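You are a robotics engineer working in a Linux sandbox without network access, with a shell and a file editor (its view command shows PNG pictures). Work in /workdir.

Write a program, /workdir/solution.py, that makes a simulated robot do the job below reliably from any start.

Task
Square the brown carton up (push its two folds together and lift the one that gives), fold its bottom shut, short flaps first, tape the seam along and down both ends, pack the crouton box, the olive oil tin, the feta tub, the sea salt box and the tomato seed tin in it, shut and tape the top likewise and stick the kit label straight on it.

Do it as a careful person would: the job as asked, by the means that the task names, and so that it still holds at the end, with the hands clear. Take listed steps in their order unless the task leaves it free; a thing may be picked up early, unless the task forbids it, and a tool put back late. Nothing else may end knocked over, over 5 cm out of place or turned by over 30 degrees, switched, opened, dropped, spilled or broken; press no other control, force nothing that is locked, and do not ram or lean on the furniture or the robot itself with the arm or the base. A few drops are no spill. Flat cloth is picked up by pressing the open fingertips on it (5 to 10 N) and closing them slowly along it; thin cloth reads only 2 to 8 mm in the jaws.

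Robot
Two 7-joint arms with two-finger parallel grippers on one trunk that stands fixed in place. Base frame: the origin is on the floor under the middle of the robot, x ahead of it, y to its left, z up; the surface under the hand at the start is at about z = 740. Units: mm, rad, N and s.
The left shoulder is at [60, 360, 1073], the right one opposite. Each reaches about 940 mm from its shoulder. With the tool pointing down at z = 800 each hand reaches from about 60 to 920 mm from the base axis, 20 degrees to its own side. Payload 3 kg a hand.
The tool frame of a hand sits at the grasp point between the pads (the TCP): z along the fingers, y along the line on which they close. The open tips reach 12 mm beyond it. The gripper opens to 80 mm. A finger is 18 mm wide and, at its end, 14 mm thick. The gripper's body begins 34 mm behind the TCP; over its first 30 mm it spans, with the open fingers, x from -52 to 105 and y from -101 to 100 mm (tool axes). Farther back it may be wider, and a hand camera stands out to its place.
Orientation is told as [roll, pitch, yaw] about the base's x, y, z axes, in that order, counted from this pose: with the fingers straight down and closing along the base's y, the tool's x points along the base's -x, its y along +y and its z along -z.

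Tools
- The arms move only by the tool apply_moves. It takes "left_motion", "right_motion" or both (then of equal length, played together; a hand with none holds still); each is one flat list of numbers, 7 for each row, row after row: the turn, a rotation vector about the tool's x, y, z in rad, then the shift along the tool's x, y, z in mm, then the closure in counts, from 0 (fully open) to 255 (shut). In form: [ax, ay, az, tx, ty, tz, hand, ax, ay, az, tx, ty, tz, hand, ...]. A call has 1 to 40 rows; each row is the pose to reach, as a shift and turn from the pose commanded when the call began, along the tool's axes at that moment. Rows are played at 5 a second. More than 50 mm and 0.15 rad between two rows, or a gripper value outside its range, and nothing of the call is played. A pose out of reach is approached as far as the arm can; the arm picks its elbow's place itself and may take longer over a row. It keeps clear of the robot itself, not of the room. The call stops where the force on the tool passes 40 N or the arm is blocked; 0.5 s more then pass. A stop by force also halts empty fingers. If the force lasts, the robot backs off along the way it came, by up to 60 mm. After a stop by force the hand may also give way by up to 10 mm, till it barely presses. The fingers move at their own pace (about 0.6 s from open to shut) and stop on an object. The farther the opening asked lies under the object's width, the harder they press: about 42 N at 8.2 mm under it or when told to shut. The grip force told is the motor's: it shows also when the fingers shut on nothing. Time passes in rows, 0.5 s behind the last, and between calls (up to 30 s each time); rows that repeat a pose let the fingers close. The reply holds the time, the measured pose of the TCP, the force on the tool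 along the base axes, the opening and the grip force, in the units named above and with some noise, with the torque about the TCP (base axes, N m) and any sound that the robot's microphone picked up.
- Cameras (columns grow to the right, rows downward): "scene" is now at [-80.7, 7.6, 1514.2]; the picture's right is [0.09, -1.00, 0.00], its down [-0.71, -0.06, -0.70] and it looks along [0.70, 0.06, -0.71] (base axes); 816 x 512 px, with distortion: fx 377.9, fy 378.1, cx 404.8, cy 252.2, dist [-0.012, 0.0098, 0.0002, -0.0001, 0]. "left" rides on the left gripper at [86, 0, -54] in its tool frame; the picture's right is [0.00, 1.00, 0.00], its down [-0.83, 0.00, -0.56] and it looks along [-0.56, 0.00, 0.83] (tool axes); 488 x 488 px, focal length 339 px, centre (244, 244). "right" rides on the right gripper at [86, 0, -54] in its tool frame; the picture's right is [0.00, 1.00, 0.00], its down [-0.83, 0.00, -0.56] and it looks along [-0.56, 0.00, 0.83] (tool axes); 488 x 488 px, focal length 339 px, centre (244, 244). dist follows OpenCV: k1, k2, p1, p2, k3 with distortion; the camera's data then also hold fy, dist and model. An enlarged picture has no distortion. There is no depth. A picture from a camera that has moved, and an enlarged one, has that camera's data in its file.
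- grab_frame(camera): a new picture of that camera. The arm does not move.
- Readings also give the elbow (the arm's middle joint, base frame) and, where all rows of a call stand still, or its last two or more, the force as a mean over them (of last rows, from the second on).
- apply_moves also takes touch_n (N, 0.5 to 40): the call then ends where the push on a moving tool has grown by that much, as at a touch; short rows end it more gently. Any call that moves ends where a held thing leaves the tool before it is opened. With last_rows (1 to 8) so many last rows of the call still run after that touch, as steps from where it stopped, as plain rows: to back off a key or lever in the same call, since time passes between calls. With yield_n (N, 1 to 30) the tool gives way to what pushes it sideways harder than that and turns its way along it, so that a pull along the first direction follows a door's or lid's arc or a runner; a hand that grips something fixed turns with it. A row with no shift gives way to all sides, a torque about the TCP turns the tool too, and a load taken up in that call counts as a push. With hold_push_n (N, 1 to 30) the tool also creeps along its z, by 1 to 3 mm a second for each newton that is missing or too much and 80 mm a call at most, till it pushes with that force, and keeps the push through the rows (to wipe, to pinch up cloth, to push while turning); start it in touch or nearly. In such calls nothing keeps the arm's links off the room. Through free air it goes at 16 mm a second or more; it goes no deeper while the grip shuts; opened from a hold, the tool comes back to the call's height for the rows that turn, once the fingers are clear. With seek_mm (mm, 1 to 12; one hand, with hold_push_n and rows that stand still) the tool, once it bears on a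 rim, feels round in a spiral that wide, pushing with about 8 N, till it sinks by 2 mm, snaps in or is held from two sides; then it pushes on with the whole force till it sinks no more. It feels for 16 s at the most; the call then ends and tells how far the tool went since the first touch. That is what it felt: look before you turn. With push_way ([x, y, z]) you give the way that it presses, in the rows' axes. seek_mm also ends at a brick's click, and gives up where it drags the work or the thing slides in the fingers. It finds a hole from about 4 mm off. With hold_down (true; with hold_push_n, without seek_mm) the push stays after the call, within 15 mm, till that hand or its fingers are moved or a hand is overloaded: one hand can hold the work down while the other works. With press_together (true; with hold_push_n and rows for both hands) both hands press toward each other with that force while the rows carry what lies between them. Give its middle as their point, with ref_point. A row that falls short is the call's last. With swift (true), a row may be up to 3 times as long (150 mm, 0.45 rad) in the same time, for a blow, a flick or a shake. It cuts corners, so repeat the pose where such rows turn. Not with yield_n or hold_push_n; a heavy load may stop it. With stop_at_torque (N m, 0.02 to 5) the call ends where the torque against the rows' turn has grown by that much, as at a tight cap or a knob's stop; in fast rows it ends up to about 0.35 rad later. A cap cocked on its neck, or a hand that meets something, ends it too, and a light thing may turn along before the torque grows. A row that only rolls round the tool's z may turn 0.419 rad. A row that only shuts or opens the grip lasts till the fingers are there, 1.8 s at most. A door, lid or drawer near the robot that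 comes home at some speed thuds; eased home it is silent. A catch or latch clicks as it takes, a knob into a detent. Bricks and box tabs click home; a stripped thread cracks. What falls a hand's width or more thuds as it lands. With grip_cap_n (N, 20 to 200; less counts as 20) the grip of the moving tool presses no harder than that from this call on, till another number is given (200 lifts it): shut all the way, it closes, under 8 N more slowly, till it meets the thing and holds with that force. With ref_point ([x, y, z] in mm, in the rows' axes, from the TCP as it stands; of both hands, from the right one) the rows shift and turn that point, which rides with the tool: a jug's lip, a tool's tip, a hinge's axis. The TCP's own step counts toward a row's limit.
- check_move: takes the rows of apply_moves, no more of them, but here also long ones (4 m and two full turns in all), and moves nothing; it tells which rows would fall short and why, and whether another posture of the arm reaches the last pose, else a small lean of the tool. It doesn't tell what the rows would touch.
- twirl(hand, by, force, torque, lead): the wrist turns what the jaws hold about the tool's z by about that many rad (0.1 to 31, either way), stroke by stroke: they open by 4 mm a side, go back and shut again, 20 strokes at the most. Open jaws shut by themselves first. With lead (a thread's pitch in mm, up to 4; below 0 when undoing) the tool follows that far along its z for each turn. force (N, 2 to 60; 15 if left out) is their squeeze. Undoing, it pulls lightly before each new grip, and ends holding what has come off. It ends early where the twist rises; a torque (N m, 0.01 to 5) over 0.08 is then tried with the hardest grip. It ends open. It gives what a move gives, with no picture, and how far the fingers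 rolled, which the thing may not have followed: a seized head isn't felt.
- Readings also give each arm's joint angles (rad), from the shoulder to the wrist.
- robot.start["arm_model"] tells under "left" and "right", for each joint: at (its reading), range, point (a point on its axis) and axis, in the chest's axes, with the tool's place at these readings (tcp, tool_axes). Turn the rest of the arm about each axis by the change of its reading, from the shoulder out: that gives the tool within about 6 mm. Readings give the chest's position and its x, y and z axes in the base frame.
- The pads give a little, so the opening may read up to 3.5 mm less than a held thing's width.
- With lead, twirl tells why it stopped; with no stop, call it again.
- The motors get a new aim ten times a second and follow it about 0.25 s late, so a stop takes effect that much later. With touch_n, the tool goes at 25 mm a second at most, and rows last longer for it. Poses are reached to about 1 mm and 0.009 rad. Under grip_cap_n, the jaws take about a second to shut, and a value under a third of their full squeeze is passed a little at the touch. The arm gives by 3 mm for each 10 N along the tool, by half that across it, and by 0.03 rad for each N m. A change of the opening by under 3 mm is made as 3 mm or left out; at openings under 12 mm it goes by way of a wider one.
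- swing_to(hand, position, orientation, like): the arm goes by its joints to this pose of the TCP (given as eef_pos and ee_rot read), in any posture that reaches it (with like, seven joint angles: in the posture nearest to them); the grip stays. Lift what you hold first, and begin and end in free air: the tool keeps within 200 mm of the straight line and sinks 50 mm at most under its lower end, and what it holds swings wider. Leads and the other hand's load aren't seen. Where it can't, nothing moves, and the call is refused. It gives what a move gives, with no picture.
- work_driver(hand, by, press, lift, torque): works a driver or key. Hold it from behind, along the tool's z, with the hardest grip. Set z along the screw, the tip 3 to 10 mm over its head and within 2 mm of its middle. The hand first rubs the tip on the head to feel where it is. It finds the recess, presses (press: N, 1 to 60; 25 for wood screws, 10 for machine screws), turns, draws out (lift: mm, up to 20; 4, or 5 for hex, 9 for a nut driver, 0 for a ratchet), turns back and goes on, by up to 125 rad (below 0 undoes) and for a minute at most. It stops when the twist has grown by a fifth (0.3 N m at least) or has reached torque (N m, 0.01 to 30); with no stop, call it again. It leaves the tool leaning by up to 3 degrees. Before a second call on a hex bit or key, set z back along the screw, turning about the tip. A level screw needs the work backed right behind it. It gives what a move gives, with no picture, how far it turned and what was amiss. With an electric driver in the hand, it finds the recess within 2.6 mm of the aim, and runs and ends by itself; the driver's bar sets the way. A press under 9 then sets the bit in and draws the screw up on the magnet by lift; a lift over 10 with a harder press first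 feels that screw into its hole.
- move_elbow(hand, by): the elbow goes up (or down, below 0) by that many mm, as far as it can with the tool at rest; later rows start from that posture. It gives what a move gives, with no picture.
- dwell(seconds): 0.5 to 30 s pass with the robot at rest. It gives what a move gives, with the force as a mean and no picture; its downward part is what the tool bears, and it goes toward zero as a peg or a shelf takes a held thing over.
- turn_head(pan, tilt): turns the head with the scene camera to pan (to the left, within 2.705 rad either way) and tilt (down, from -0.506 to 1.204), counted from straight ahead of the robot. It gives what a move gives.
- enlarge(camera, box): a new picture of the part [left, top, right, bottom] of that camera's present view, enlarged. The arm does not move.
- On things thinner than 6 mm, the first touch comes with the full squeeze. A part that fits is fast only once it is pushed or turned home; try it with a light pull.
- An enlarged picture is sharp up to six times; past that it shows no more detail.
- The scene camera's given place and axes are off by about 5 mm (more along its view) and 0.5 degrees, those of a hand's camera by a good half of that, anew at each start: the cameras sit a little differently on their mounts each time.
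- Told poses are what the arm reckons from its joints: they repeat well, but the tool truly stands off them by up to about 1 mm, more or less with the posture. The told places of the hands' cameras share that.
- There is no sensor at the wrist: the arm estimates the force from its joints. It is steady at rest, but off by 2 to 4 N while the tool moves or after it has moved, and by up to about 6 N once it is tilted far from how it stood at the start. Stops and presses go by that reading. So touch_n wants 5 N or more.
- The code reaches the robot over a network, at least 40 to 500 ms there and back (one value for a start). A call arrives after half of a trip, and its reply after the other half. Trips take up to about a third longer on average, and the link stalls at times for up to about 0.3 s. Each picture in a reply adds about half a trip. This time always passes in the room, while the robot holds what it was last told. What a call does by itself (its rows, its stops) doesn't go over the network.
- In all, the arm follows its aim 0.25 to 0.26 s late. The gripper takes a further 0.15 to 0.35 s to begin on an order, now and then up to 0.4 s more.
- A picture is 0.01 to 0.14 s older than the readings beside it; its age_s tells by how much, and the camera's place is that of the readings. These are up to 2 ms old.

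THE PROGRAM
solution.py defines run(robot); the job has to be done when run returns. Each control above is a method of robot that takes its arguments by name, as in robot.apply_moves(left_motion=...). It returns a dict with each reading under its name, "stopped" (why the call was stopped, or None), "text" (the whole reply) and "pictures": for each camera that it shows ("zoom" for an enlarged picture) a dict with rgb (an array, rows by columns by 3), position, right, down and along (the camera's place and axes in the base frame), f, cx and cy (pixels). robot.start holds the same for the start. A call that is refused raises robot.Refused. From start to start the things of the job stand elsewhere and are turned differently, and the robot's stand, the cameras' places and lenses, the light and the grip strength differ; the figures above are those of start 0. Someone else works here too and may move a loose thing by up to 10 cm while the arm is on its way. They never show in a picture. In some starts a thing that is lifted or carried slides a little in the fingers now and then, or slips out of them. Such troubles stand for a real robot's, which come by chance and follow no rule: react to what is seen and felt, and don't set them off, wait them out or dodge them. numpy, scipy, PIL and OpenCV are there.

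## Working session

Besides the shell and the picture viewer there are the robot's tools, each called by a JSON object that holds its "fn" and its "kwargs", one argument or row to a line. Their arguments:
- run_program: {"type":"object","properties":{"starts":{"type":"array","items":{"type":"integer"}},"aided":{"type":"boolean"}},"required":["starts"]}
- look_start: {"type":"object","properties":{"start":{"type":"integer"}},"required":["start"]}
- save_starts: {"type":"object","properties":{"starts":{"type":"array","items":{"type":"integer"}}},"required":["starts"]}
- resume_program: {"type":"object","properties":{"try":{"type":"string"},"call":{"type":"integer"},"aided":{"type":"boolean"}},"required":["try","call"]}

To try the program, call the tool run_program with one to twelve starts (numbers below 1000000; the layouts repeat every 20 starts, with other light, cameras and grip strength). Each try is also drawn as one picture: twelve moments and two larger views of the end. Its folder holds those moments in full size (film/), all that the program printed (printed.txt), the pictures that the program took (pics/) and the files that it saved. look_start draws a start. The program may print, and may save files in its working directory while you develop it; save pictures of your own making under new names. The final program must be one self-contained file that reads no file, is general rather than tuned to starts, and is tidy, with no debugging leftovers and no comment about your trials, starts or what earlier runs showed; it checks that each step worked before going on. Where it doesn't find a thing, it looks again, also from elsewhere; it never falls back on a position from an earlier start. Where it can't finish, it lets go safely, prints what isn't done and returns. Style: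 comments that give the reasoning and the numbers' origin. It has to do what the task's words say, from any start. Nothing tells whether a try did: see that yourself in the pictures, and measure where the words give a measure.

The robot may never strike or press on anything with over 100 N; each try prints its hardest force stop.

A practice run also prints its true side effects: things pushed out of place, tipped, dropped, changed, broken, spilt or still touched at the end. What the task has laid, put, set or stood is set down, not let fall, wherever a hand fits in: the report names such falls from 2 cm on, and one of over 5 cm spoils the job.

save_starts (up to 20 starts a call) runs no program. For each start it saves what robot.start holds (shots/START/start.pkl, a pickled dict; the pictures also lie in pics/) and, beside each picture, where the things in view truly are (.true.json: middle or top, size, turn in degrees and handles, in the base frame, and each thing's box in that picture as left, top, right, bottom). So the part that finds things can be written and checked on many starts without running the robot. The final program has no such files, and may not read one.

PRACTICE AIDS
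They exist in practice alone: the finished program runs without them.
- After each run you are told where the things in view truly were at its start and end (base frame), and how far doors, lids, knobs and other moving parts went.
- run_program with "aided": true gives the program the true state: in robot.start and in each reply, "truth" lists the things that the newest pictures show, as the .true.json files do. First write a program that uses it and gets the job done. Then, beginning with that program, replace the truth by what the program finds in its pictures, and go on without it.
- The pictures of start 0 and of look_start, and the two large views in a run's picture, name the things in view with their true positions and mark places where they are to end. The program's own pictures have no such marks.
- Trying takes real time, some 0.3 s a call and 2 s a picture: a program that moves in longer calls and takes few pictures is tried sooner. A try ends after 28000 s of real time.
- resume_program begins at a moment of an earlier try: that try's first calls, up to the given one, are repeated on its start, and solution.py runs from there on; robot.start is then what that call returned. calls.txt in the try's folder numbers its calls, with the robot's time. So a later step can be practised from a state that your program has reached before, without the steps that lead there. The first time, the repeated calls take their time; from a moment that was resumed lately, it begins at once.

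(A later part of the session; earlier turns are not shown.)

```bash
cd /workdir && for s in 4 6 7; do tail -3 runs/076_start$s/printed.txt; tail -2 runs/076_start$s/log.txt; ls runs/076_start$s; done; free -m; nproc; for s in 1 2 3 5 8 9 10 11 12; do echo "=== $s"; grep -h "AGAIN\|^#####" runs/076_start$s/log.txt | cut -c1-220 | tr '\n' ' ' | sed 's/##### /|/g; s/# AGAIN/\nAGAIN/g'; echo; done
```

```text
23 hand<survey<attempt 
24 hand<survey<attempt 
calls.txt
ck_survey.pkl
film
film.png
log.txt
pics
printed.txt
solution.py
23 hand<survey<attempt 
24 hand<survey<attempt 
calls.txt
ck_survey.pkl
film
film.png
log.txt
pics
printed.txt
solution.py
23 hand<survey<attempt 
24 hand<survey<attempt 
calls.txt
ck_survey.pkl
film
film.png
log.txt
pics
printed.txt
solution.py
               total        used        free      shared  buff/cache   available
Mem:            3984         281        3794          13          66        3703
Swap:              0           0           0
2
=== 1
|survey |square_up |stand_square |shut_bottom |tape_bottom |turn_upright |pack 
AGAIN put_in stopped in row 4 (left hand): the held thing left the tool; the commanded pose is now the  ['put_in:2263', 'pick:1810', 'lift:466', 'ease:460', 'move:419'] |shut_top |tape_top 
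AGAIN put_gun_back stopped (right hand): the held thing left the tool; the commanded pose is now the measured ['put_gun_back:2041', 'go:1612', 'travel:503', '<genexpr>:503', 'swing:485'] 
=== 2
|survey |square_up |stand_square |shut_bottom |tape_bottom |turn_upright |pack |shut_top |tape_top |stick_label 
AGAIN lay_label stopped in row 5 (left hand): the force on the tool changed by as much as was asked; the c ['lay_label:2319', 'move:419'] 
AGAIN lay_label stopped in row 4 (left hand): the force on the tool changed by as much as was asked; the c ['lay_label:2319', 'move:419'] 
AGAIN lay_label stopped in row 4 (left hand): the force on the tool changed by as much as was asked; the c ['lay_label:2319', 'move:419'] 
AGAIN lay_label stopped in row 4 (left hand): the force on the tool changed by as much as was asked; the c ['lay_label:2319', 'move:419'] 
=== 3
|survey |square_up |stand_square |shut_bottom |tape_bottom |turn_upright |pack |shut_top |tape_top |stick_label 
AGAIN lay_label stopped in row 6 (left hand): the force on the tool changed by as much as was asked; the c ['lay_label:2319', 'move:419'] 
AGAIN lay_label stopped in row 6 (left hand): the force on the tool changed by as much as was asked; the c ['lay_label:2319', 'move:419'] 
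AGAIN lay_label stopped in row 5 (left hand): the force on the tool changed by as much as was asked; the c ['lay_label:2319', 'move:419'] 
AGAIN lay_label stopped in row 4 (left hand): the force on the tool changed by as much as was asked; the c ['lay_label:2319', 'move:419'] 
=== 5
|survey |square_up |stand_square |shut_bottom |tape_bottom 
AGAIN lay_tape stopped in row 5 (right hand): the held thing left the tool; the commanded pose is now the ['lay_tape:2068', 'take_gun:2029', 'nudge:454', 'move:419'] |turn_upright |pack 
AGAIN put_in stopped in row 5 (right hand): the force on the tool changed by as much as was asked; the  ['put_in:2264', 'lower_in:2249', 'move:419'] |shut_top |tape_top |stick_label 
AGAIN lay_label stopped in row 5 (left hand): the force on the tool changed by as much as was asked; the c ['lay_label:2319', 'move:419'] 
AGAIN lay_label stopped in row 5 (left hand): the force on the tool changed by as much as was asked; the c ['lay_label:2319', 'move:419'] 
AGAIN lay_label stopped in row 4 (left hand): the force on the tool changed by as much as was asked; the c ['lay_label:2319', 'move:419'] 
AGAIN lay_label stopped in row 3 (left hand): the force on the tool changed by as much as was asked; the c ['lay_label:2319', 'move:419'] 
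=== 8
|survey |square_up |stand_square |shut_bottom |tape_bottom |turn_upright |pack 
AGAIN put_in stopped in row 3 (right hand): the force on the tool changed by as much as was asked; the  ['put_in:2263', 'pick:1803', 'move:419'] |shut_top |tape_top |stick_label 
AGAIN lay_label stopped in row 7 (left hand): the force on the tool changed by as much as was asked; the c ['lay_label:2319', 'move:419'] 
AGAIN lay_label stopped in row 5 (left hand): the force on the tool changed by as much as was asked; the c ['lay_label:2319', 'move:419'] 
AGAIN lay_label stopped in row 6 (left hand): the force on the tool changed by as much as was asked; the c ['lay_label:2319', 'move:419'] 
AGAIN lay_label stopped in row 6 (left hand): the force on the tool changed by as much as was asked; the c ['lay_label:2319', 'move:419'] 
=== 9
|survey |square_up |stand_square |shut_bottom |tape_bottom 
AGAIN lay_tape stopped in row 4 (right hand): the held thing left the tool; the commanded pose is now the ['lay_tape:2068', 'take_gun:2028', 'nudge:454', 'move:419'] |turn_upright |pack 
AGAIN put_in stopped in row 5 (left hand): the force on the tool changed by as much as was asked; the c ['put_in:2264', 'lower_in:2249', 'move:419'] |shut_top |tape_top 
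AGAIN lay_tape stopped in row 4 (right hand): the held thing left the tool; the commanded pose is now the ['lay_tape:2068', 'take_gun:2029', 'nudge:454', 'move:419'] |stick_label 
AGAIN lay_label stopped in row 4 (left hand): the force on the tool changed by as much as was asked; the c ['lay_label:2319', 'move:419'] 
AGAIN lay_label stopped in row 3 (left hand): the force on the tool changed by as much as was asked; the c ['lay_label:2319', 'move:419'] 
AGAIN lay_label stopped in row 3 (left hand): the force on the tool changed by as much as was asked; the c ['lay_label:2319', 'move:419'] 
AGAIN lay_label stopped in row 3 (left hand): the force on the tool changed by as much as was asked; the c ['lay_label:2319', 'move:419'] 
=== 10
|survey |square_up 
AGAIN square_up no posture of the left arm fits ['square_up:1882', 'make_room:1854', 'go:1612', 'travel:494'] 
AGAIN square_up no posture of the left arm fits ['square_up:1882', 'make_room:1854', 'go:1612', 'travel:494'] 
AGAIN square_up no posture of the left arm fits ['square_up:1882', 'make_room:1854', 'go:1612', 'travel:494'] 
AGAIN square_up no posture of the left arm fits ['square_up:1882', 'make_room:1854', 'go:1612', 'travel:494'] 
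=== 11
|survey |square_up 
AGAIN square_up stopped in row 10 (right hand): the arm was blocked (hand on something outside); the comma ['square_up:1901', 'move:419'] 
=== 12
|survey |square_up |stand_square |shut_bottom |tape_bottom |turn_upright |pack 
```

```bash
cd /workdir && for s in 1 2 3 5 8 9 12; do echo "=== $s"; grep -h "^# \(plan\|gun grip\|gun off\|taped\|packed\|lowered\|wall grip\|turn\|tube\)" runs/076_start$s/log.txt | cut -c3-130; done | head -150
```

```text
=== 1
plan [527 32 0] 39  [570 -40 20] 4  [570 -40 20] 6  [530 0 40] 12  flat 527 52 11
tube grip ['-1 7 1', '0 -7 1']
gun grip -2.4 -0.2 0.1 q0.66
gun off -1.4 1.3 0.1 | handle -2.7 0.6 -0.1 True
taped 1.00 1.00 1.00 0.73 0.60 0.49
turn 850 [570 -35 23] 116  [570 -40 20] 6 
wall grip ['-1 8 2', '0 -6 0']
lowered level 784.0 589.5 -12.5 784.3 -1 -0 0 0.6 0.8 0.1 1.7 -0.2 0.8 1.1
packed crouton box 23 89 767 0 40 true 23 90 767 -180 0
lowered level 784.0 605.9 -49.9 784.5 -0 0 -2 0.9 0.8 -0.3 1.7 0.5 0.5 0.6
packed olive oil tin 27 -90 763 -1 32 true 28 -92 763 0 0
lowered level 784.0 597.3 -29.9 784.3 -0 -1 0 0.6 0.8 0.0 1.7 -0.0 0.7 1.0
packed feta tub 26 3 762 -0 36 true 27 1 762 -180 0
lowered level 806.7 598.2 -30.7 806.8 1 0 3 0.6 0.7 0.0 1.7 -0.0 0.7 1.0
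packed sea salt box 20 2 796 -0 32 true 115 481 756 114 0
lowered level 829.2 598.0 -29.1 829.5 0 -0 2 0.5 0.6 0.1 1.9 -0.1 0.7 0.2
packed tomato seed tin 14 2 822 -1 22 true 27 1 791 0 0
gun grip -1.5 -1.3 -0.3 q0.65
gun off -1.1 1.2 -1.8 | handle -1.4 0.2 -2.3 True
taped 1.00 1.00 0.50 0.72 0.61 0.01
gun grip -2.6 -0.7 -0.0 q0.66
gun off -1.2 1.8 -0.3 | handle -2.4 0.6 -0.5 True
=== 2
plan [488 -50 8] 69  [570 -60 20] 3  [570 -60 20] 3  [510 -60 40] 13  flat 468 -30 0
plan [483 -46 7] 100 {'crouton box'} [570 -60 20] 3  [570 -60 20] 3  [510 -60 40] 13  flat 483 -46 7
tube grip ['1 6 1', '1 -6 3']
gun grip -2.8 -2.0 -6.6 q0.68
gun off -1.5 0.5 -1.6 | handle -3.4 0.1 -3.1 True
taped 1.00 1.00 0.42 0.37 0.55 0.00
gun grip -2.2 -0.8 -7.5 q0.71
gun off -1.6 0.9 -1.7 | handle -2.5 -0.2 -3.1 True
taped 1.00 1.00 0.42 0.59 0.57 0.00
gun grip -1.6 -1.4 -6.6 q0.67
gun off -1.9 0.4 -1.8 | handle -2.8 -0.1 -2.5 True
taped 1.00 1.00 1.00 0.38 0.57 0.58
turn 850 [574 -67 23] 8  [570 -60 20] 3 
wall grip ['-1 9 3', '-0 -7 1']
lowered level 784.0 586.1 -33.1 784.3 -0 1 0 0.7 0.8 0.0 1.6 -0.1 0.8 1.1
packed crouton box 28 90 767 0 40 true 29 90 767 -180 0
lowered level 784.0 599.4 -70.9 784.2 -1 1 -1 0.7 0.8 0.0 1.7 0.2 0.5 0.9
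packed olive oil tin 26 -89 763 -0 32 true 28 -91 763 0 0
lowered level 784.0 592.6 -53.0 784.0 -1 1 -0 0.6 0.8 0.0 1.7 -0.0 0.7 1.0
packed feta tub 27 0 762 1 36 true 29 -1 762 0 0
lowered level 805.9 592.2 -52.1 806.0 -2 1 -1 0.6 0.7 0.0 1.7 -0.0 0.7 1.0
packed sea salt box 26 2 796 0 32 true 28 1 796 0 0
lowered level 828.9 592.8 -53.2 829.0 2 3 -0 0.3 0.6 0.2 2.0 -0.2 0.6 0.3
packed tomato seed tin 26 -1 822 -0 22 true 27 1 823 -180 0
gun grip -3.1 -1.7 -6.3 q0.68
gun off -2.4 0.9 -1.6 | handle -3.2 0.3 -2.4 True
taped 1.00 1.00 1.00 0.55 0.53 0.41
=== 3
plan [500 -15 18] 15  [570 0 20] 7  [570 -40 25] 11  [510 40 40] 15  flat 500 -15 18
tube grip ['-1 6 1', '-0 -6 1']
gun grip -0.7 -0.8 -7.1 q0.66
gun off -1.3 1.3 -1.4 | handle -2.2 0.8 -2.4 True
taped 1.00 1.00 1.00 0.76 0.61 0.66
turn 850 [570 4 23] 10  [570 -40 25] 11 
wall grip ['-1 6 1', '-0 -5 0']
lowered level 784.0 585.4 -7.9 784.8 0 1 0 0.8 0.8 -0.2 1.7 0.0 0.8 1.1
packed crouton box 28 91 767 0 40 true 28 90 767 -180 0
lowered level 784.0 600.2 -46.2 784.3 -1 0 -0 1.1 0.9 -0.6 1.7 0.8 0.6 0.5
packed olive oil tin 24 -88 763 0 32 true 24 -90 763 0 0
lowered level 784.0 591.8 -28.8 784.0 -0 0 -1 0.7 0.7 -0.1 1.8 0.1 0.6 1.0
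packed feta tub 23 3 762 0 36 true 24 -0 762 -180 0
lowered level 806.5 593.8 -28.9 806.7 -1 1 0 0.6 0.7 0.0 1.8 -0.0 0.7 1.1
packed sea salt box 25 -0 796 0 32 true 25 -0 796 0 0
lowered level 828.5 593.5 -27.7 829.2 0 0 6 0.6 0.6 -0.1 1.9 0.1 0.6 0.1
packed tomato seed tin 25 -0 822 -0 22 true 25 -1 823 -181 0
gun grip -1.0 -0.6 -1.4 q0.67
gun off -1.6 0.3 -0.3 | handle -1.9 0.1 -1.1 True
taped 1.00 1.00 1.00 0.73 0.62 0.65
=== 5
plan [450 73 6] 15  [550 40 10] 17  [550 80 10] 19  [550 40 40] 5  flat 450 73 6
tube grip ['2 4 -0', '1 -8 -1']
gun grip -1.0 1.3 -0.3 q0.53
gun off 0.3 0.7 0.5 | handle -1.0 0.5 0.5 True
taped 1.00 1.00 1.00 0.75 0.51 0.68
turn 850 [550 44 14] 92  [550 80 10] 19 
wall grip ['-0 10 1', '-1 -8 0']
lowered level 784.0 572.7 103.9 783.5 -1 -2 -1 0.6 0.6 -0.1 2.0 -0.1 0.6 0.8
packed crouton box 25 90 767 0 40 true 25 90 767 0 0
lowered level 784.0 580.3 64.5 784.2 -2 -0 2 0.6 0.6 -0.0 2.1 0.4 0.4 0.4
packed olive oil tin 25 -90 763 0 32 true 26 -90 763 0 0
lowered level 784.0 577.3 83.9 783.5 -3 0 -1 0.5 0.6 0.0 2.1 -0.0 0.5 0.7
packed feta tub 26 2 762 -0 36 true 26 -0 762 0 0
lowered level 806.8 578.3 84.1 807.0 -1 3 3 0.5 0.5 0.0 2.1 -0.0 0.5 0.7
packed sea salt box 27 -1 796 0 32 true 27 -0 796 0 0
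lowered level 829.1 578.3 83.2 831.4 1 1 4 0.6 0.7 0.1 1.7 -0.1 0.8 0.6
packed tomato seed tin 23 -2 822 0 22 true 26 -1 823 -180 0
gun grip 1.2 2.0 0.1 q0.52
gun off 1.9 0.3 2.2 | handle 0.5 0.2 2.3 True
taped 1.00 1.00 1.00 0.77 0.43 0.59
=== 8
plan [533 -81 -8] 38  [570 -60 15] 5  [590 -60 20] 5  [550 -60 40] 6  flat 533 -61 1
tube grip ['0 6 -0', '1 -6 -1']
gun grip 0.5 -0.2 -1.0 q0.63
gun off -0.8 0.8 0.8 | handle -2.1 -0.1 -0.4 True
taped 1.00 1.00 1.00 0.72 0.51 0.71
turn 850 [573 -55 17] 2  [590 -60 20] 5 
wall grip ['-0 7 -1', '1 -8 -2']
lowered level 784.0 610.6 -32.8 783.6 2 -0 0 0.6 0.8 0.0 1.5 -0.2 0.9 1.1
packed crouton box 25 88 767 -1 40 true 24 89 767 0 0
lowered level 784.0 625.2 -70.3 784.4 1 0 -1 0.6 0.8 0.1 1.6 0.1 0.6 0.9
packed olive oil tin 28 -92 763 0 32 true 28 -93 763 -180 0
lowered level 784.0 617.5 -50.5 784.2 1 -0 -2 0.5 0.8 0.2 1.6 -0.2 0.7 1.1
packed feta tub 26 -2 762 0 36 true 26 -0 762 0 0
lowered level 806.7 617.3 -50.6 806.9 2 -0 1 0.6 0.8 0.1 1.6 -0.1 0.8 1.0
packed sea salt box 27 2 796 -0 32 true 25 0 796 -180 0
lowered level 828.0 617.1 -50.5 828.1 -0 -3 4 0.4 0.6 0.1 1.9 -0.1 0.7 0.2
packed tomato seed tin 27 1 822 -1 22 true 26 -0 823 0 0
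gun grip 2.1 1.5 -0.1 q0.60
gun off 1.1 0.7 0.9 | handle -0.2 -0.1 1.2 True
taped 1.00 1.00 1.00 0.69 0.53 0.70
=== 9
plan [435 70 0] 83  [590 80 20] 15  [590 140 20] 21  [530 60 30] 20  flat 555 70 17
plan [427 69 1] 51  [590 80 20] 15  [590 140 20] 21  [530 60 30] 20  flat 447 69 1
tube grip ['1 8 0', '-1 -8 2']
gun grip 0.7 0.6 0.7 q0.67
gun off 0.9 0.6 0.4 | handle -0.3 -0.1 1.0 True
taped 1.00 1.00 1.00 0.52 0.59 0.52
turn 850 [592 81 23] 16  [590 120 20] 19 
wall grip ['-2 7 2', '1 -7 -1']
lowered level 784.0 610.3 147.8 784.0 1 -1 -2 0.9 0.7 -0.5 2.0 0.3 0.7 0.6
packed crouton box 28 89 767 -0 40 true 27 89 767 0 0
lowered level 784.0 623.2 110.0 783.7 0 -0 -4 0.2 0.6 0.2 2.0 0.1 0.4 0.6
packed olive oil tin 25 -91 763 0 32 true 25 -92 763 0 0
lowered level 784.0 617.5 129.6 784.5 0 -0 -4 0.8 0.7 -0.4 2.0 0.4 0.6 0.5
packed feta tub 27 2 762 0 36 true 27 0 762 -180 0
lowered level 806.3 616.9 129.7 806.5 1 0 -1 0.4 0.6 0.0 2.0 -0.0 0.6 0.8
packed sea salt box 26 1 796 -0 32 true 25 -0 796 -180 0
lowered level 828.5 618.0 129.9 828.5 1 -2 1 0.6 0.9 0.1 1.3 -0.1 0.9 0.4
packed tomato seed tin 27 0 822 -0 22 true 27 0 823 0 0
gun grip 2.6 0.9 -0.0 q0.65
gun off 1.0 0.3 0.4 | handle -0.3 -0.5 0.9 True
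taped 1.00 1.00 1.00 0.56 0.56 0.49
=== 12
plan [619 -29 0] 8  [570 -40 15] 11  [610 -20 25] 14  [590 -40 30] 16  flat 619 -29 0
tube grip ['1 5 1', '1 -4 -1']
gun grip 0.7 1.7 0.7 q0.58
gun off -1.0 0.6 1.5 | handle -1.3 0.3 2.5 True
taped 1.00 1.00 1.00 0.60 0.55 0.48
turn 850 [572 -38 18] 9  [610 -20 25] 14 
wall grip ['0 6 0', '1 -7 -2']
lowered level 784.0 624.3 9.6 783.4 -1 -0 -0 0.6 0.8 0.0 1.6 -0.1 0.9 1.1
packed crouton box 28 89 767 0 40 true 25 89 767 0 0
lowered level 784.0 641.3 -25.6 783.9 -0 -0 -3 0.6 0.8 0.0 1.7 0.1 0.5 0.9
packed olive oil tin 27 -90 763 0 32 true 28 -91 763 -180 0
lowered level 784.0 632.9 -7.6 784.3 -1 -0 -0 0.5 0.8 0.0 1.6 -0.1 0.7 1.0
packed feta tub 26 3 762 0 36 true 27 1 762 -180 0
```

```bash
cd /workdir && grep -n "left the tool" -B7 -A8 runs/076_start1/log.txt | cut -c1-260 | sed 's/<attempt//g' | head -60; tail -25 runs/076_start1/log.txt | cut -c1-200
```

```text
426-379 move<travel<go<pick<put_in<pack t807.2 l:518 467 836 F 2 1 1 o60 r:380 -540 1100 F -0 -0 0 o80
427-380 move<jaws<pick<put_in<pack t808.3 l:518 467 836 F 1 1 1 o60 r:380 -540 1100 F -0 -0 0 o80
428-381 hand<look<pick<put_in<pack 
429-382 move<pick<put_in<pack t810.7 l:516 468 791 F -0 1 1 o60 r:380 -540 1100 F -0 -0 1 o80
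430-383 move<pick<put_in<pack t812.8 l:517 468 767 F -1 -0 0 o60 r:380 -540 1100 F -0 -0 1 o80
431-384 move<jaws<pick<put_in<pack t815.6 l:517 468 767 F -0 -0 0 o45 r:380 -540 1100 F -0 -0 1 o80
432-385 move<pick<put_in<pack t817.1 l:516 468 787 F 1 -0 0 o45 r:380 -540 1100 F -0 -0 1 o80 [salt INl -1 0 11 y128 t0]
433:386 move<ease<lift<pick<put_in<pack t818.8 l:516 469 910 F -0 0 1 o41 r:380 -540 1100 F -0 -1 2 o80 heard: thud STOP stopped in row 4 (left hand): the held thing left the tool; the commanded pose is now the measured one [salt at 516 452 756
434:# AGAIN put_in stopped in row 4 (left hand): the held thing left the tool; the commanded pose is now the  ['put_in:2263', 'pick:1810', 'lift:466', 'ease:460', 'move:419']
435-387 move<ease<withdraw<pack t821.8 l:517 468 960 F 1 -0 1 o0 r:380 -540 1100 F -0 -1 2 o80
436-388 move<ease<withdraw<pack t824.4 l:517 468 1120 F 1 0 1 o0 r:380 -540 1100 F -0 -1 1 o80
437-389 swing<travel<go<come_to_carton<lower_in<put_in<pack t826.5 l:599 330 1099 F 2 0 1 o0 r:380 -540 1100 F -0 -0 1 o80
438-390 swing<travel<go<come_to_carton<lower_in<put_in<pack t828.6 l:631 157 1062 F -1 0 1 o0 r:380 -540 1100 F -1 -1 1 o80
439-391 swing<travel<go<come_to_carton<lower_in<put_in<pack t830.7 l:598 -30 1010 F -0 1 0 o0 r:380 -540 1100 F -1 0 1 o80
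440-392 move<travel<go<come_to_carton<lower_in<put_in<pack t832.2 l:599 -30 1010 F 2 1 0 o0 r:380 -540 1100 F -1 0 1 o80
441-393 hand<see_carton<come_to_carton<lower_in<put_in<pack 
442-394 scene<see_carton<come_to_carton<lower_in<put_in<pack 
--
746-657 move<ease<lay_tape<tape<tape_top t1381.9 l:636 -63 958 F 0 1 1 o17 r:466 209 1012 F 1 -1 -5 o22
747-658 swing<travel<go<stand_by<lay_tape<tape<tape_top t1384.1 l:616 328 1092 F 2 -0 1 o17 r:466 209 1013 F 1 -1 -5 o22
748-659 swing<travel<go<stand_by<lay_tape<tape<tape_top t1387.0 l:381 540 1100 F 2 -1 2 o17 r:467 209 1013 F 1 -0 -4 o22
749-660 move<travel<go<stand_by<lay_tape<tape<tape_top t1389.7 l:379 540 1100 F 0 -0 -0 o80 r:467 208 1012 F 1 -1 -4 o22
750-661 move<ease<lay_tape<tape<tape_top t1394.7 l:379 540 1100 F -1 -0 1 o80 r:661 -251 1092 F 1 -2 -3 o22
751-662 swing<travel<go<put_gun_back<tape<tape_top t1397.5 l:379 540 1100 F -1 -1 0 o80 r:578 -213 950 F 1 -2 -2 o22
752-663 swing<travel<go<put_gun_back<tape<tape_top t1401.1 l:379 540 1100 F 1 -0 -0 o80 r:496 -313 897 F 0 -0 -3 o22
753:664 swing<travel<go<put_gun_back<tape<tape_top t1402.9 l:378 540 1100 F -0 0 0 o80 r:441 -305 883 F -0 -2 2 o0 STOP stopped (right hand): the held thing left the tool; the commanded pose is now the measured one [brown at 662 -13 792 y-66 t9
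754:# AGAIN put_gun_back stopped (right hand): the held thing left the tool; the commanded pose is now the measured ['put_gun_back:2041', 'go:1612', 'travel:503', '<genexpr>:503', 'swing:485']
755-665 move<jaws<let_go<withdraw<tape<tape_top t1405.6 l:379 540 1100 F 1 1 0 o80 r:442 -306 883 F 1 -1 1 o14
756-666 move<ease<withdraw<tape<tape_top t1408.6 l:379 540 1100 F 1 -1 0 o80 r:428 -307 930 F 1 -1 -0 o14
757-667 move<ease<withdraw<tape<tape_top t1410.8 l:379 540 1100 F 2 -1 2 o80 r:428 -308 1048 F 1 -2 1 o14
758-668 swing<travel<go<stand_by<find_again<take_gun<put_gun_back<tape<tape_top t1412.0 l:380 540 1100 F 0 0 2 o80 r:428 -308 1048 F 1 -2 1 o14
759-669 move<travel<go<stand_by<find_again<take_gun<put_gun_back<tape<tape_top t1413.4 l:380 539 1100 F -0 -1 1 o80 r:428 -308 1048 F 1 -2 0 o14
760-670 swing<travel<go<stand_by<find_again<take_gun<put_gun_back<tape<tape_top t1415.8 l:380 539 1100 F 0 0 2 o80 r:560 -351 1168 F 0 -1 -1 o14
761-671 swing<travel<go<stand_by<find_again<take_gun<put_gun_back<tape<tape_top t1418.2 l:380 539 1100 F 0 -0 1 o80 r:517 -543 1200 F -0 1 -1 o14
762-672 swing<travel<go<stand_by<find_again<take_gun<put_gun_back<tape<tape_top t1420.6 l:380 539 1100 F 1 -1 1 o80 r:380 -540 1100 F 0 -1 1 o14
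692 swing<travel<go<search<find_again<take_gun<put_gun_back<attempt<tape<tape_top<attempt t1451.1 l:420 400 1000 F 2 -0 2 o80 r:621 -479 1020 F -1 -0 2 o80
693 move<travel<go<search<find_again<take_gun<put_gun_back<attempt<tape<tape_top<attempt t1452.5 l:420 400 1000 F 1 0 2 o80 r:621 -479 1020 F -1 -0 2 o80
694 swing<travel<go<search<find_again<take_gun<put_gun_back<attempt<tape<tape_top<attempt t1454.8 l:420 400 1001 F 2 -2 0 o80 r:525 -428 1025 F 0 -0 2 o80
695 swing<travel<go<search<find_again<take_gun<put_gun_back<attempt<tape<tape_top<attempt t1457.1 l:420 400 1001 F 2 -1 1 o80 r:420 -401 1000 F 1 -0 2 o80
696 move<travel<go<search<find_again<take_gun<put_gun_back<attempt<tape<tape_top<attempt t1458.5 l:420 400 1001 F 2 -1 1 o80 r:420 -400 1000 F 0 -1 2 o80
697 hand<search<find_again<take_gun<put_gun_back<attempt<tape<tape_top<attempt 
698 hand<search<find_again<take_gun<put_gun_back<attempt<tape<tape_top<attempt 
699 swing<travel<go<search<find_again<take_gun<put_gun_back<attempt<tape<tape_top<attempt t1463.1 l:568 368 1055 F 2 1 -1 o80 r:420 -399 1000 F 0 -1 2 o80
700 swing<travel<go<search<find_again<take_gun<put_gun_back<attempt<tape<tape_top<attempt t1465.5 l:680 330 1050 F 1 0 3 o80 r:420 -399 1000 F 0 -1 2 o80
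701 move<travel<go<search<find_again<take_gun<put_gun_back<attempt<tape<tape_top<attempt t1466.9 l:681 330 1050 F 1 -1 3 o80 r:420 -400 1000 F 0 -1 2 o80
702 swing<travel<go<search<find_again<take_gun<put_gun_back<attempt<tape<tape_top<attempt t1469.2 l:681 330 1050 F 1 -1 1 o80 r:567 -368 1054 F -0 -1 1 o80
703 swing<travel<go<search<find_again<take_gun<put_gun_back<attempt<tape<tape_top<attempt t1471.5 l:680 331 1050 F 2 1 0 o80 r:680 -330 1050 F -1 -1 1 o80
704 move<travel<go<search<find_again<take_gun<put_gun_back<attempt<tape<tape_top<attempt t1472.8 l:680 330 1050 F 2 1 0 o80 r:680 -330 1050 F -1 -2 1 o80
705 hand<search<find_again<take_gun<put_gun_back<attempt<tape<tape_top<attempt 
706 hand<search<find_again<take_gun<put_gun_back<attempt<tape<tape_top<attempt 
707 swing<travel<go<search<find_again<take_gun<put_gun_back<attempt<tape<tape_top<attempt t1477.5 l:523 225 1070 F 0 1 2 o80 r:680 -330 1050 F -1 -1 1 o80
708 swing<travel<go<search<find_again<take_gun<put_gun_back<attempt<tape<tape_top<attempt t1479.7 l:340 200 1020 F 1 1 2 o80 r:680 -330 1050 F -1 -1 1 o80
709 move<travel<go<search<find_again<take_gun<put_gun_back<attempt<tape<tape_top<attempt t1481.0 l:340 199 1020 F 0 2 1 o80 r:680 -330 1050 F -0 -1 1 o80
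710 swing<travel<go<search<find_again<take_gun<put_gun_back<attempt<tape<tape_top<attempt t1483.2 l:340 199 1020 F 1 -1 2 o80 r:523 -225 1070 F -0 -0 1 o80
711 swing<travel<go<search<find_again<take_gun<put_gun_back<attempt<tape<tape_top<attempt t1485.4 l:340 199 1020 F 1 1 2 o80 r:340 -201 1020 F 1 -0 2 o80
712 move<travel<go<search<find_again<take_gun<put_gun_back<attempt<tape<tape_top<attempt t1486.8 l:340 199 1020 F 2 1 2 o80 r:340 -200 1020 F 1 -1 1 o80
713 hand<search<find_again<take_gun<put_gun_back<attempt<tape<tape_top<attempt 
714 hand<search<find_again<take_gun<put_gun_back<attempt<tape<tape_top<attempt 
# FAILED in tape_top call 714 Unfinished('cannot find the tape gun') ['attempt:1599', 'tape_top:2155', 'tape:2142', 'attempt:1599', 'put_gun_back:2039', 'take_gun:2017', 'find_again:1643', 'search:163
715 film 
```

View /workdir/runs/076_start1/film.png

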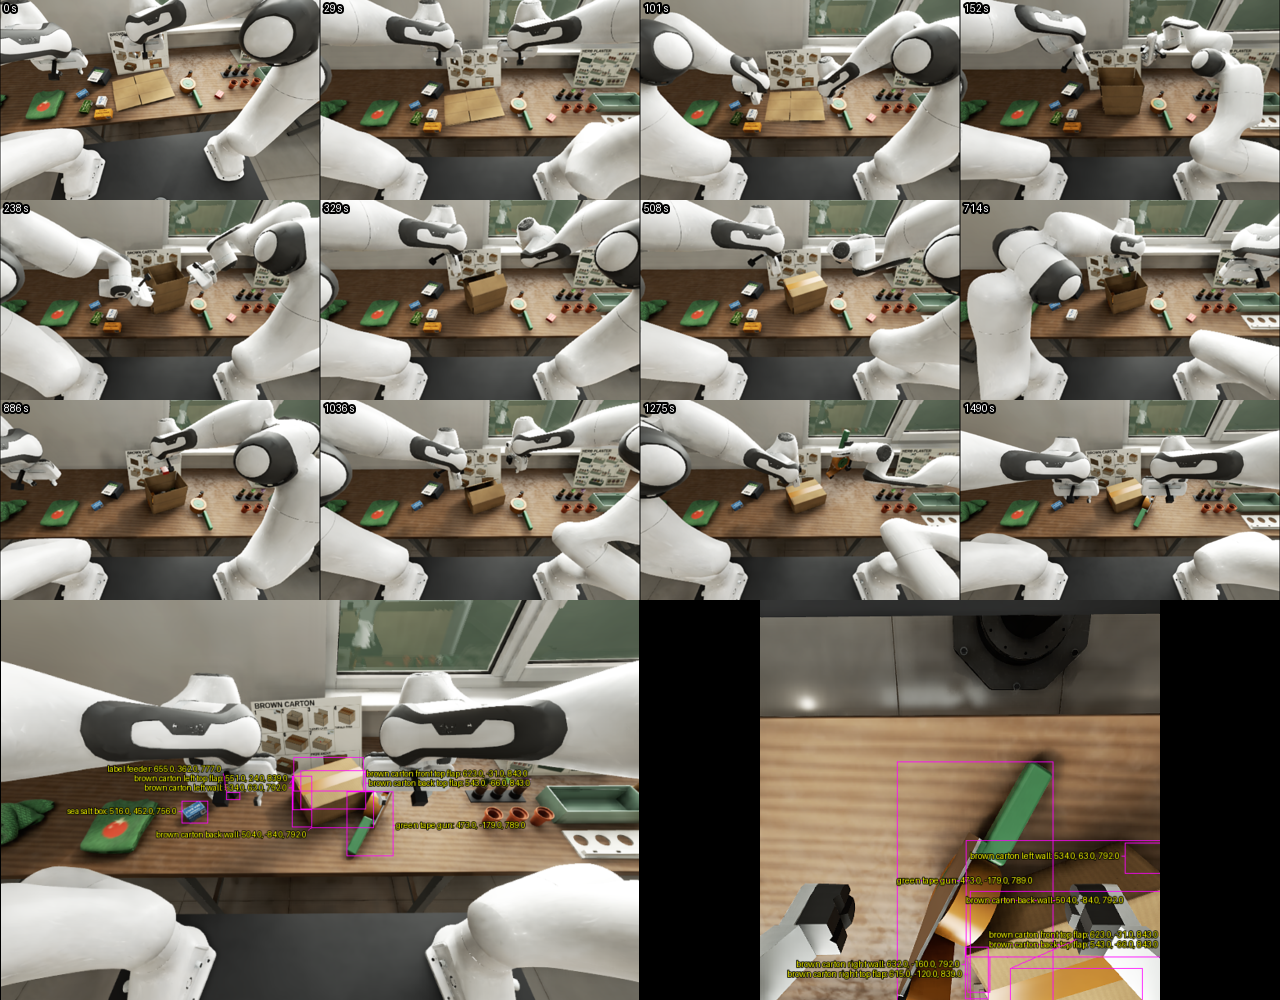

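```bash
cd /workdir && c(){ sed 's/<attempt//g; s/<travel<go//; s/stopped in //; s/the force on the tool changed.*was asked/TOUCH/' | cut -c1-${1:-230}; }; grep "^664" runs/076_start1/log.txt | sed 's/.*STOP/STOP/'; echo; grep -h "AGAIN put_in" -B5 -A1 runs/076_start8/log.txt | c; echo; grep -h "AGAIN put_in" -B3 -A1 runs/076_start5/log.txt | c;  echo; grep -h "AGAIN put_in" -B3 -A1 runs/076_start9/log.txt | c; echo; grep -h "AGAIN" -B6 -A3 runs/076_start11/log.txt | c; echo; grep -h "\[salt" runs/076_start12/log.txt | c; grep -n "# packed feta" -A200 runs/076_start12/log.txt | grep -v "swing\|hand<" | sed -n 2,40p | c 150
```

```text
STOP stopped (right hand): the held thing left the tool; the commanded pose is now the measured one [brown at 662 -13 792 y-66 t90 d5] [crouton at 565 42 767 y-156 t0 d4] [feta at 605 -37 761 y-156 t0 d4] [tape at 473 -179 789 y-32 t90]

452 move<pick<put_in<pack t879.5 l:381 541 1100 F 0 0 0 o80 r:456 -524 827 F -1 -2 0 o56
453 move<jaws<pick<put_in<pack t880.6 l:381 541 1100 F 0 0 0 o80 r:456 -524 827 F -0 -2 0 o56
454 hand<look<pick<put_in<pack 
455 move<pick<put_in<pack t882.6 l:381 541 1100 F 1 0 -1 o80 r:453 -524 781 F 1 -0 2 o56 [seed at 445 -576 751 y163 t0 d53]
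456 move<pick<put_in<pack t884.2 l:381 541 1100 F 1 0 0 o80 r:453 -524 774 F -0 0 -1 o56 STOP row 3 (right hand): TOUCH; the commanded pose now l
# AGAIN put_in row 3 (right hand): TOUCH; the  ['put_in:2263', 'pick:1803', 'move:419']
457 move<ease<withdraw<pack t887.0 l:381 541 1100 F 1 -1 -0 o80 r:453 -524 824 F 1 -1 -1 o56

427 move<lower_in<put_in<pack t989.0 l:380 540 1099 F -1 1 -1 o80 r:577 84 919 F 0 -0 -1 o42
428 move<lower_in<put_in<pack t993.9 l:380 540 1099 F -1 2 0 o80 r:577 85 839 F -1 -0 -0 o42
429 move<lower_in<put_in<pack t996.7 l:380 540 1099 F -1 2 0 o80 r:577 85 832 F 0 -1 2 o42 STOP row 5 (right hand): TOUCH; the commanded pose now l [salt INr -1 -1 36 y10 t0]
# AGAIN put_in row 5 (right hand): TOUCH; the  ['put_in:2264', 'lower_in:2249', 'move:419']
430 move<ease<withdraw<pack t1000.0 l:380 540 1099 F -1 2 0 o80 r:577 85 882 F 0 0 -2 o42 [salt at 578 84 796 y10 t0]

461 move<lower_in<put_in<pack t839.7 l:616 129 920 F 0 -1 -2 o45 r:378 -541 1100 F 0 0 0 o80
462 move<lower_in<put_in<pack t844.9 l:616 130 816 F 1 -0 -2 o45 r:378 -541 1100 F 1 -1 -0 o80
463 move<lower_in<put_in<pack t846.8 l:616 130 807 F -1 -1 1 o45 r:378 -541 1100 F 1 -1 -0 o80 STOP row 5 (left hand): TOUCH; the commanded pose now li
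# AGAIN put_in row 5 (left hand): TOUCH; the c ['put_in:2264', 'lower_in:2249', 'move:419']
464 move<ease<withdraw<pack t849.5 l:616 130 856 F 1 0 -3 o45 r:378 -541 1100 F 1 -1 -0 o80

# tube grip ['-1 9 1', '-0 -7 2']
57 move<nudge<square_up t116.8 l:400 154 976 F 2 8 -1 o20 r:374 -46 960 F -0 -7 1 o20 [brown at 410 59 890 y-98 t49 d59]
58 move<square_up t124.8 l:561 27 1052 F -1 6 -0 o20 r:648 -155 1051 F 2 -2 1 o21 [brown at 532 -96 1030 y-109 t90 d242]
59 move<square_up t127.3 l:560 27 913 F -2 5 4 o20 r:648 -155 914 F 3 -1 1 o21 [brown at 533 -96 891 y-109 t89 d139]
60 move<square_up t129.4 l:561 28 899 F -3 6 2 o20 r:649 -155 899 F 3 -3 2 o21 [brown at 534 -96 877 y-109 t90 d14]
61 move<square_up t133.2 l:525 89 924 F 1 1 0 o20 r:670 -215 924 F 0 4 2 o20 STOP row 10 (right hand): the arm was blocked (hand on something outside); the commanded pose is now the [brown at 535 -67 876 y-98 t90 d29]
# AGAIN square_up row 10 (right hand): the arm was blocked (hand on something outside); the comma ['square_up:1901', 'move:419']
62 move<ease<withdraw t136.3 l:525 89 924 F 1 1 0 o20 r:672 -232 940 F 0 2 3 o20 STOP row 7 (right hand): the arm was blocked (hand on something outside); the commanded pose is now the 
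63 move<ease<withdraw t139.2 l:525 89 924 F -0 1 1 o20 r:672 -231 1143 F 1 3 2 o20
64 move<ease<withdraw t141.6 l:516 118 944 F 1 -1 -1 o20 r:672 -231 1143 F 1 2 2 o20

1 move<survey t3.5 l:380 540 1100 F 0 0 1 o80 r:380 -540 1099 F -1 -1 1 o80 [brown at 619 55 742 y-90 t0] [crouton at 534 260 760 y0 t0] [oil at 655 313 756 y-93 t0] [feta at 575 447 758 y-165 t0] [salt at 730 203 756 y-1 t0] [see
384 move<drag<draw_out<pick<put_in<pack t700.0 l:655 205 784 F 0 -1 7 o12 r:380 -540 1100 F -1 0 1 o80 [salt at 656 205 756 y0 t0 d74]
421-374 move<draw_out<pick<put_in<pack t686.4 l:730 204 854 F -1 0 0 o44 r:380 -540 1100 F -1 0 1 o80
423-376 move<drag<draw_out<pick<put_in<pack t688.4 l:729 206 798 F -0 -1 1 o12 r:380 -540 1100 F -1 0 1 o80
424-377 move<drag<draw_out<pick<put_in<pack t690.2 l:729 206 788 F -1 0 -1 o12 r:380 -540 1100 F -1 0 1 o80
425-378 move<press<drag<draw_out<pick<put_in<pack t691.4 l:729 206 786 F 0 1 -1 o12 r:380 -540 1100 F -1 0 1 o80
426-379 move<press<drag<draw_out<pick<put_in<pack t692.6 l:729 206 784 F 1 1 -1 o12 r:380 -540 1100 F -1 0 1 o80
427-380 move<press<drag<draw_out<pick<put_in<pack t693.8 l:730 206 784 F 1 0 2 o12 r:380 -540 1100 F -1 0 1 o80
428-381 move<press<drag<draw_out<pick<put_in<pack t695.0 l:730 206 784 F 2 0 2 o12 r:380 -540 1100 F -1 0 1 o80
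429-382 move<press<drag<draw_out<pick<put_in<pack t696.2 l:730 206 784 F -1 1 4 o12 r:380 -540 1100 F -1 0 1 o80
430-383 move<press<drag<draw_out<pick<put_in<pack t697.4 l:730 206 784 F 1 1 6 o12 r:380 -540 1100 F -1 0 1 o80
431-384 move<drag<draw_out<pick<put_in<pack t700.0 l:655 205 784 F 0 -1 7 o12 r:380 -540 1100 F -1 0 1 o80 [salt at 656 205 756 y0 t0 d74]
432-385 move<nudge<drag<draw_out<pick<put_in<pack t701.4 l:654 206 792 F -0 -0 0 o12 r:380 -540 1100 F -1 0 1 o80
433-386 move<nudge<drag<draw_out<pick<put_in<pack t702.8 l:654 206 882 F -0 -0 -1 o12 r:380 -540 1100 F -1 -0 -1 o80
436-389 move<draw_out<pick<put_in<pack t707.5 l:654 206 854 F -1 0 -0 o12 r:380 -540 1100 F -1 -0 1 o80
438-391 move<drag<draw_out<pick<put_in<pack t709.6 l:656 206 799 F -2 0 -0 o12 r:380 -540 1100 F -2 -1 1 o80
439-392 move<drag<draw_out<pick<put_in<pack t711.4 l:656 206 789 F 0 -0 0 o12 r:380 -540 1100 F -2 -1 1 o80
440-393 move<press<drag<draw_out<pick<put_in<pack t712.6 l:656 206 787 F 0 0 0 o12 r:380 -540 1100 F -2 -1 1 o80
441-394 move<press<drag<draw_out<pick<put_in<pack t713.8 l:656 206 786 F 0 1 1 o12 r:380 -540 1100 F -2 -1 1 o80
442-395 move<press<drag<draw_out<pick<put_in<pack t715.0 l:656 206 784 F -0 1 4 o12 r:380 -540 1100 F -2 -1 1 o80
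443-396 move<press<drag<draw_out<pick<put_in<pack t716.2 l:656 206 784 F -0 1 4 o12 r:380 -540 1100 F -2 -1 1 o80
444-397 move<press<drag<draw_out<pick<put_in<pack t717.4 l:656 206 784 F -1 2 6 o12 r:380 -540 1100 F -2 -1 1 o80
445-398 move<drag<draw_out<pick<put_in<pack t718.8 l:656 206 784 F -1 2 6 o12 r:380 -540 1100 F -2 -1 1 o80
446-399 move<nudge<drag<draw_out<pick<put_in<pack t720.2 l:655 207 794 F 0 1 -0 o12 r:380 -540 1100 F -2 -1 1 o80
447-400 move<nudge<drag<draw_out<pick<put_in<pack t721.6 l:655 206 884 F 1 -0 0 o12 r:380 -540 1100 F -2 -1 0 o80
449-402 move<draw_out<pick<put_in<pack t724.0 l:655 207 853 F 0 -0 -1 o12 r:380 -540 1100 F -1 -1 -1 o80
451-404 move<drag<draw_out<pick<put_in<pack t726.1 l:656 206 798 F -0 -0 -0 o12 r:380 -540 1100 F -1 -1 -1 o80
452-405 move<drag<draw_out<pick<put_in<pack t727.9 l:656 206 788 F 1 0 -1 o12 r:380 -540 1100 F -1 -2 -1 o80
453-406 move<press<drag<draw_out<pick<put_in<pack t729.1 l:656 206 786 F 1 0 -0 o12 r:380 -540 1100 F -1 -1 -1 o80
454-407 move<press<drag<draw_out<pick<put_in<pack t730.4 l:656 206 786 F 0 1 0 o12 r:380 -540 1100 F -1 -1 -1 o80
455-408 move<press<drag<draw_out<pick<put_in<pack t731.6 l:656 206 784 F -0 1 0 o12 r:380 -540 1100 F -1 -1 -1 o80
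456-409 move<press<drag<draw_out<pick<put_in<pack t732.8 l:656 206 784 F -2 2 4 o12 r:380 -540 1100 F -1 -2 -1 o80
457-410 move<drag<draw_out<pick<put_in<pack t734.2 l:656 206 784 F -2 1 4 o12 r:380 -540 1100 F -1 -1 -1 o80
458-411 move<nudge<drag<draw_out<pick<put_in<pack t735.6 l:657 207 794 F -0 -0 -2 o12 r:380 -540 1100 F -1 -2 -1 o80
459-412 move<nudge<drag<draw_out<pick<put_in<pack t737.0 l:656 207 884 F 0 -0 1 o12 r:380 -540 1100 F -1 -1 -1 o80
461-414 move<draw_out<pick<put_in<pack t739.6 l:655 207 854 F -1 -0 -1 o12 r:380 -540 1100 F -2 -1 -1 o80
463-416 move<drag<draw_out<pick<put_in<pack t741.6 l:656 206 798 F -1 -1 0 o12 r:380 -540 1100 F -1 -0 0 o80
464-417 move<drag<draw_out<pick<put_in<pack t743.4 l:656 207 788 F -1 0 0 o12 r:380 -540 1100 F -1 -0 0 o80
465-418 move<press<drag<draw_out<pick<put_in<pack t744.6 l:656 207 787 F -1 0 -1 o12 r:380 -540 1100 F -1 -0 0 o80
466-419 move<press<drag<draw_out<pick<put_in<pack t745.8 l:656 207 785 F -1 0 -1 o12 r:380 -540 1100 F -1 -0 -0 o80
467-420 move<press<drag<draw_out<pick<put_in<pack t747.0 l:657 207 784 F -1 1 2 o12 r:380 -540 1100 F -1 -0 0 o80
```

```bash
cd /workdir && for s in 1 2 3 5 8 9 12; do echo "== $s"; grep -h "^# \(wall \|end\|down\|-[0-9]\|taped\|top\)" runs/076_start$s/log.txt | grep -v "wall grip" | cut -c3-75 | awk '{k=$1; if(k=="taped") print "  => " $2,$3,$4; else if (k=="wall" && $2<0) printf "w%s ",$2; else if (k=="top") printf "top%s ",$3; else if (k=="end") ; else printf "[%s y%s F%s,%s rip%s %s] ",k,$2,$6,$7,$(NF-1),substr($NF,1,1)}'; done; grep -h "^# plan" runs/076_start1[01]/log.txt | cut -c1-200 | head -4
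```

```text
== 1
w-127.0 top7.5 [wall y131.0 F5,-3 rip0 F] [down y131.0 F3,-2 rip1 F] [-40 y131.0 F4,-5 rip1 T]   => 1.00 1.00 1.00
w-127.0 top7.5 [wall y128.9 F5,-2 rip0 F] [down y128.9 F-2,-4 rip0 F] [-32 y128.9 F-0,-6 rip0 T]   => 1.00 1.00 0.50
w-127.0 top6.2 [wall y128.1 F4,-2 rip0 F] [down y128.1 F-2,-4 rip0 F] [-32 y128.1 F-1,-5 rip0 T] == 2
w-129.0 top6.5 [wall y127.7 F9,-6 rip0 F] [down y127.7 F5,-7 rip0 F] [-28 y127.7 F4,-8 rip0 T]   => 1.00 1.00 0.42
w-127.0 top5.1 [wall y128.3 F10,-4 rip0 F] [down y128.3 F4,-5 rip0 F] [-32 y128.3 F4,-8 rip0 T]   => 1.00 1.00 0.42
w-125.0 top6.1 [wall y128.4 F10,-3 rip0 F] [down y128.4 F10,-5 rip1 F] [-40 y128.4 F8,-7 rip1 T]   => 1.00 1.00 1.00
w-127.0 top6.1 [wall y128.2 F9,-4 rip0 F] [down y128.2 F10,-5 rip2 T] [-48 y128.2 F8,-6 rip2 T]   => 1.00 1.00 1.00
== 3
w-129.0 top8.3 [wall y128.0 F5,-3 rip0 F] [down y128.0 F5,-1 rip1 F] [-40 y128.0 F4,-3 rip1 T]   => 1.00 1.00 1.00
w-127.0 top8.2 [wall y128.5 F6,-3 rip0 F] [down y128.5 F3,-1 rip2 T] [-48 y128.5 F3,-4 rip2 T]   => 1.00 1.00 1.00
== 5
w-127.0 top9.5 [wall y132.0 F6,-3 rip0 F] [down y132.0 F6,-2 rip1 F] [-40 y132.0 F4,-5 rip1 T]   => 1.00 1.00 1.00
w-127.0 top11.1 [wall y132.0 F6,-4 rip0 F] [down y132.0 F4,-2 rip2 T] [-48 y132.0 F4,-4 rip2 T]   => 1.00 1.00 1.00
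== 8
w-127.0 top7.7 [wall y131.3 F5,-2 rip0 F] [down y131.3 F3,-1 rip1 F] [-40 y131.3 F4,-4 rip1 T]   => 1.00 1.00 1.00
w-127.0 top9.5 [wall y130.5 F6,-1 rip0 F] [down y130.5 F4,1 rip2 T] [-48 y130.5 F6,-4 rip2 T]   => 1.00 1.00 1.00
== 9
w-127.0 top9.5 [wall y130.1 F3,-1 rip0 F] [down y130.1 F3,-1 rip1 F] [-40 y130.1 F2,-4 rip1 T]   => 1.00 1.00 1.00
w-129.0 top8.5 [wall y129.9 F3,-2 rip0 F] [down y129.9 F3,-2 rip2 T] [-48 y129.9 F1,-3 rip2 T]   => 1.00 1.00 1.00
== 12
w-129.0 top7.7 [wall y128.1 F5,-3 rip0 F] [down y128.1 F3,-2 rip1 F] [-40 y128.1 F5,-4 rip1 T]   => 1.00 1.00 1.00
# plan [621 -200 0] 269 {'feta tub', 'tomato seed tin'} [570 -160 15] 11  [570 -120 15] 8  [590 -160 30] 16  flat 741 -240 0
# plan [621 -200 0] 69  [570 -160 15] 11  [570 -120 15] 8  [590 -160 30] 16  flat 741 -240 0
# plan [621 -200 0] 69  [570 -160 15] 11  [570 -120 15] 8  [590 -160 30] 16  flat 741 -240 0
# plan [621 -200 0] 69  [570 -160 15] 11  [570 -120 15] 8  [590 -160 30] 16  flat 741 -240 0
```

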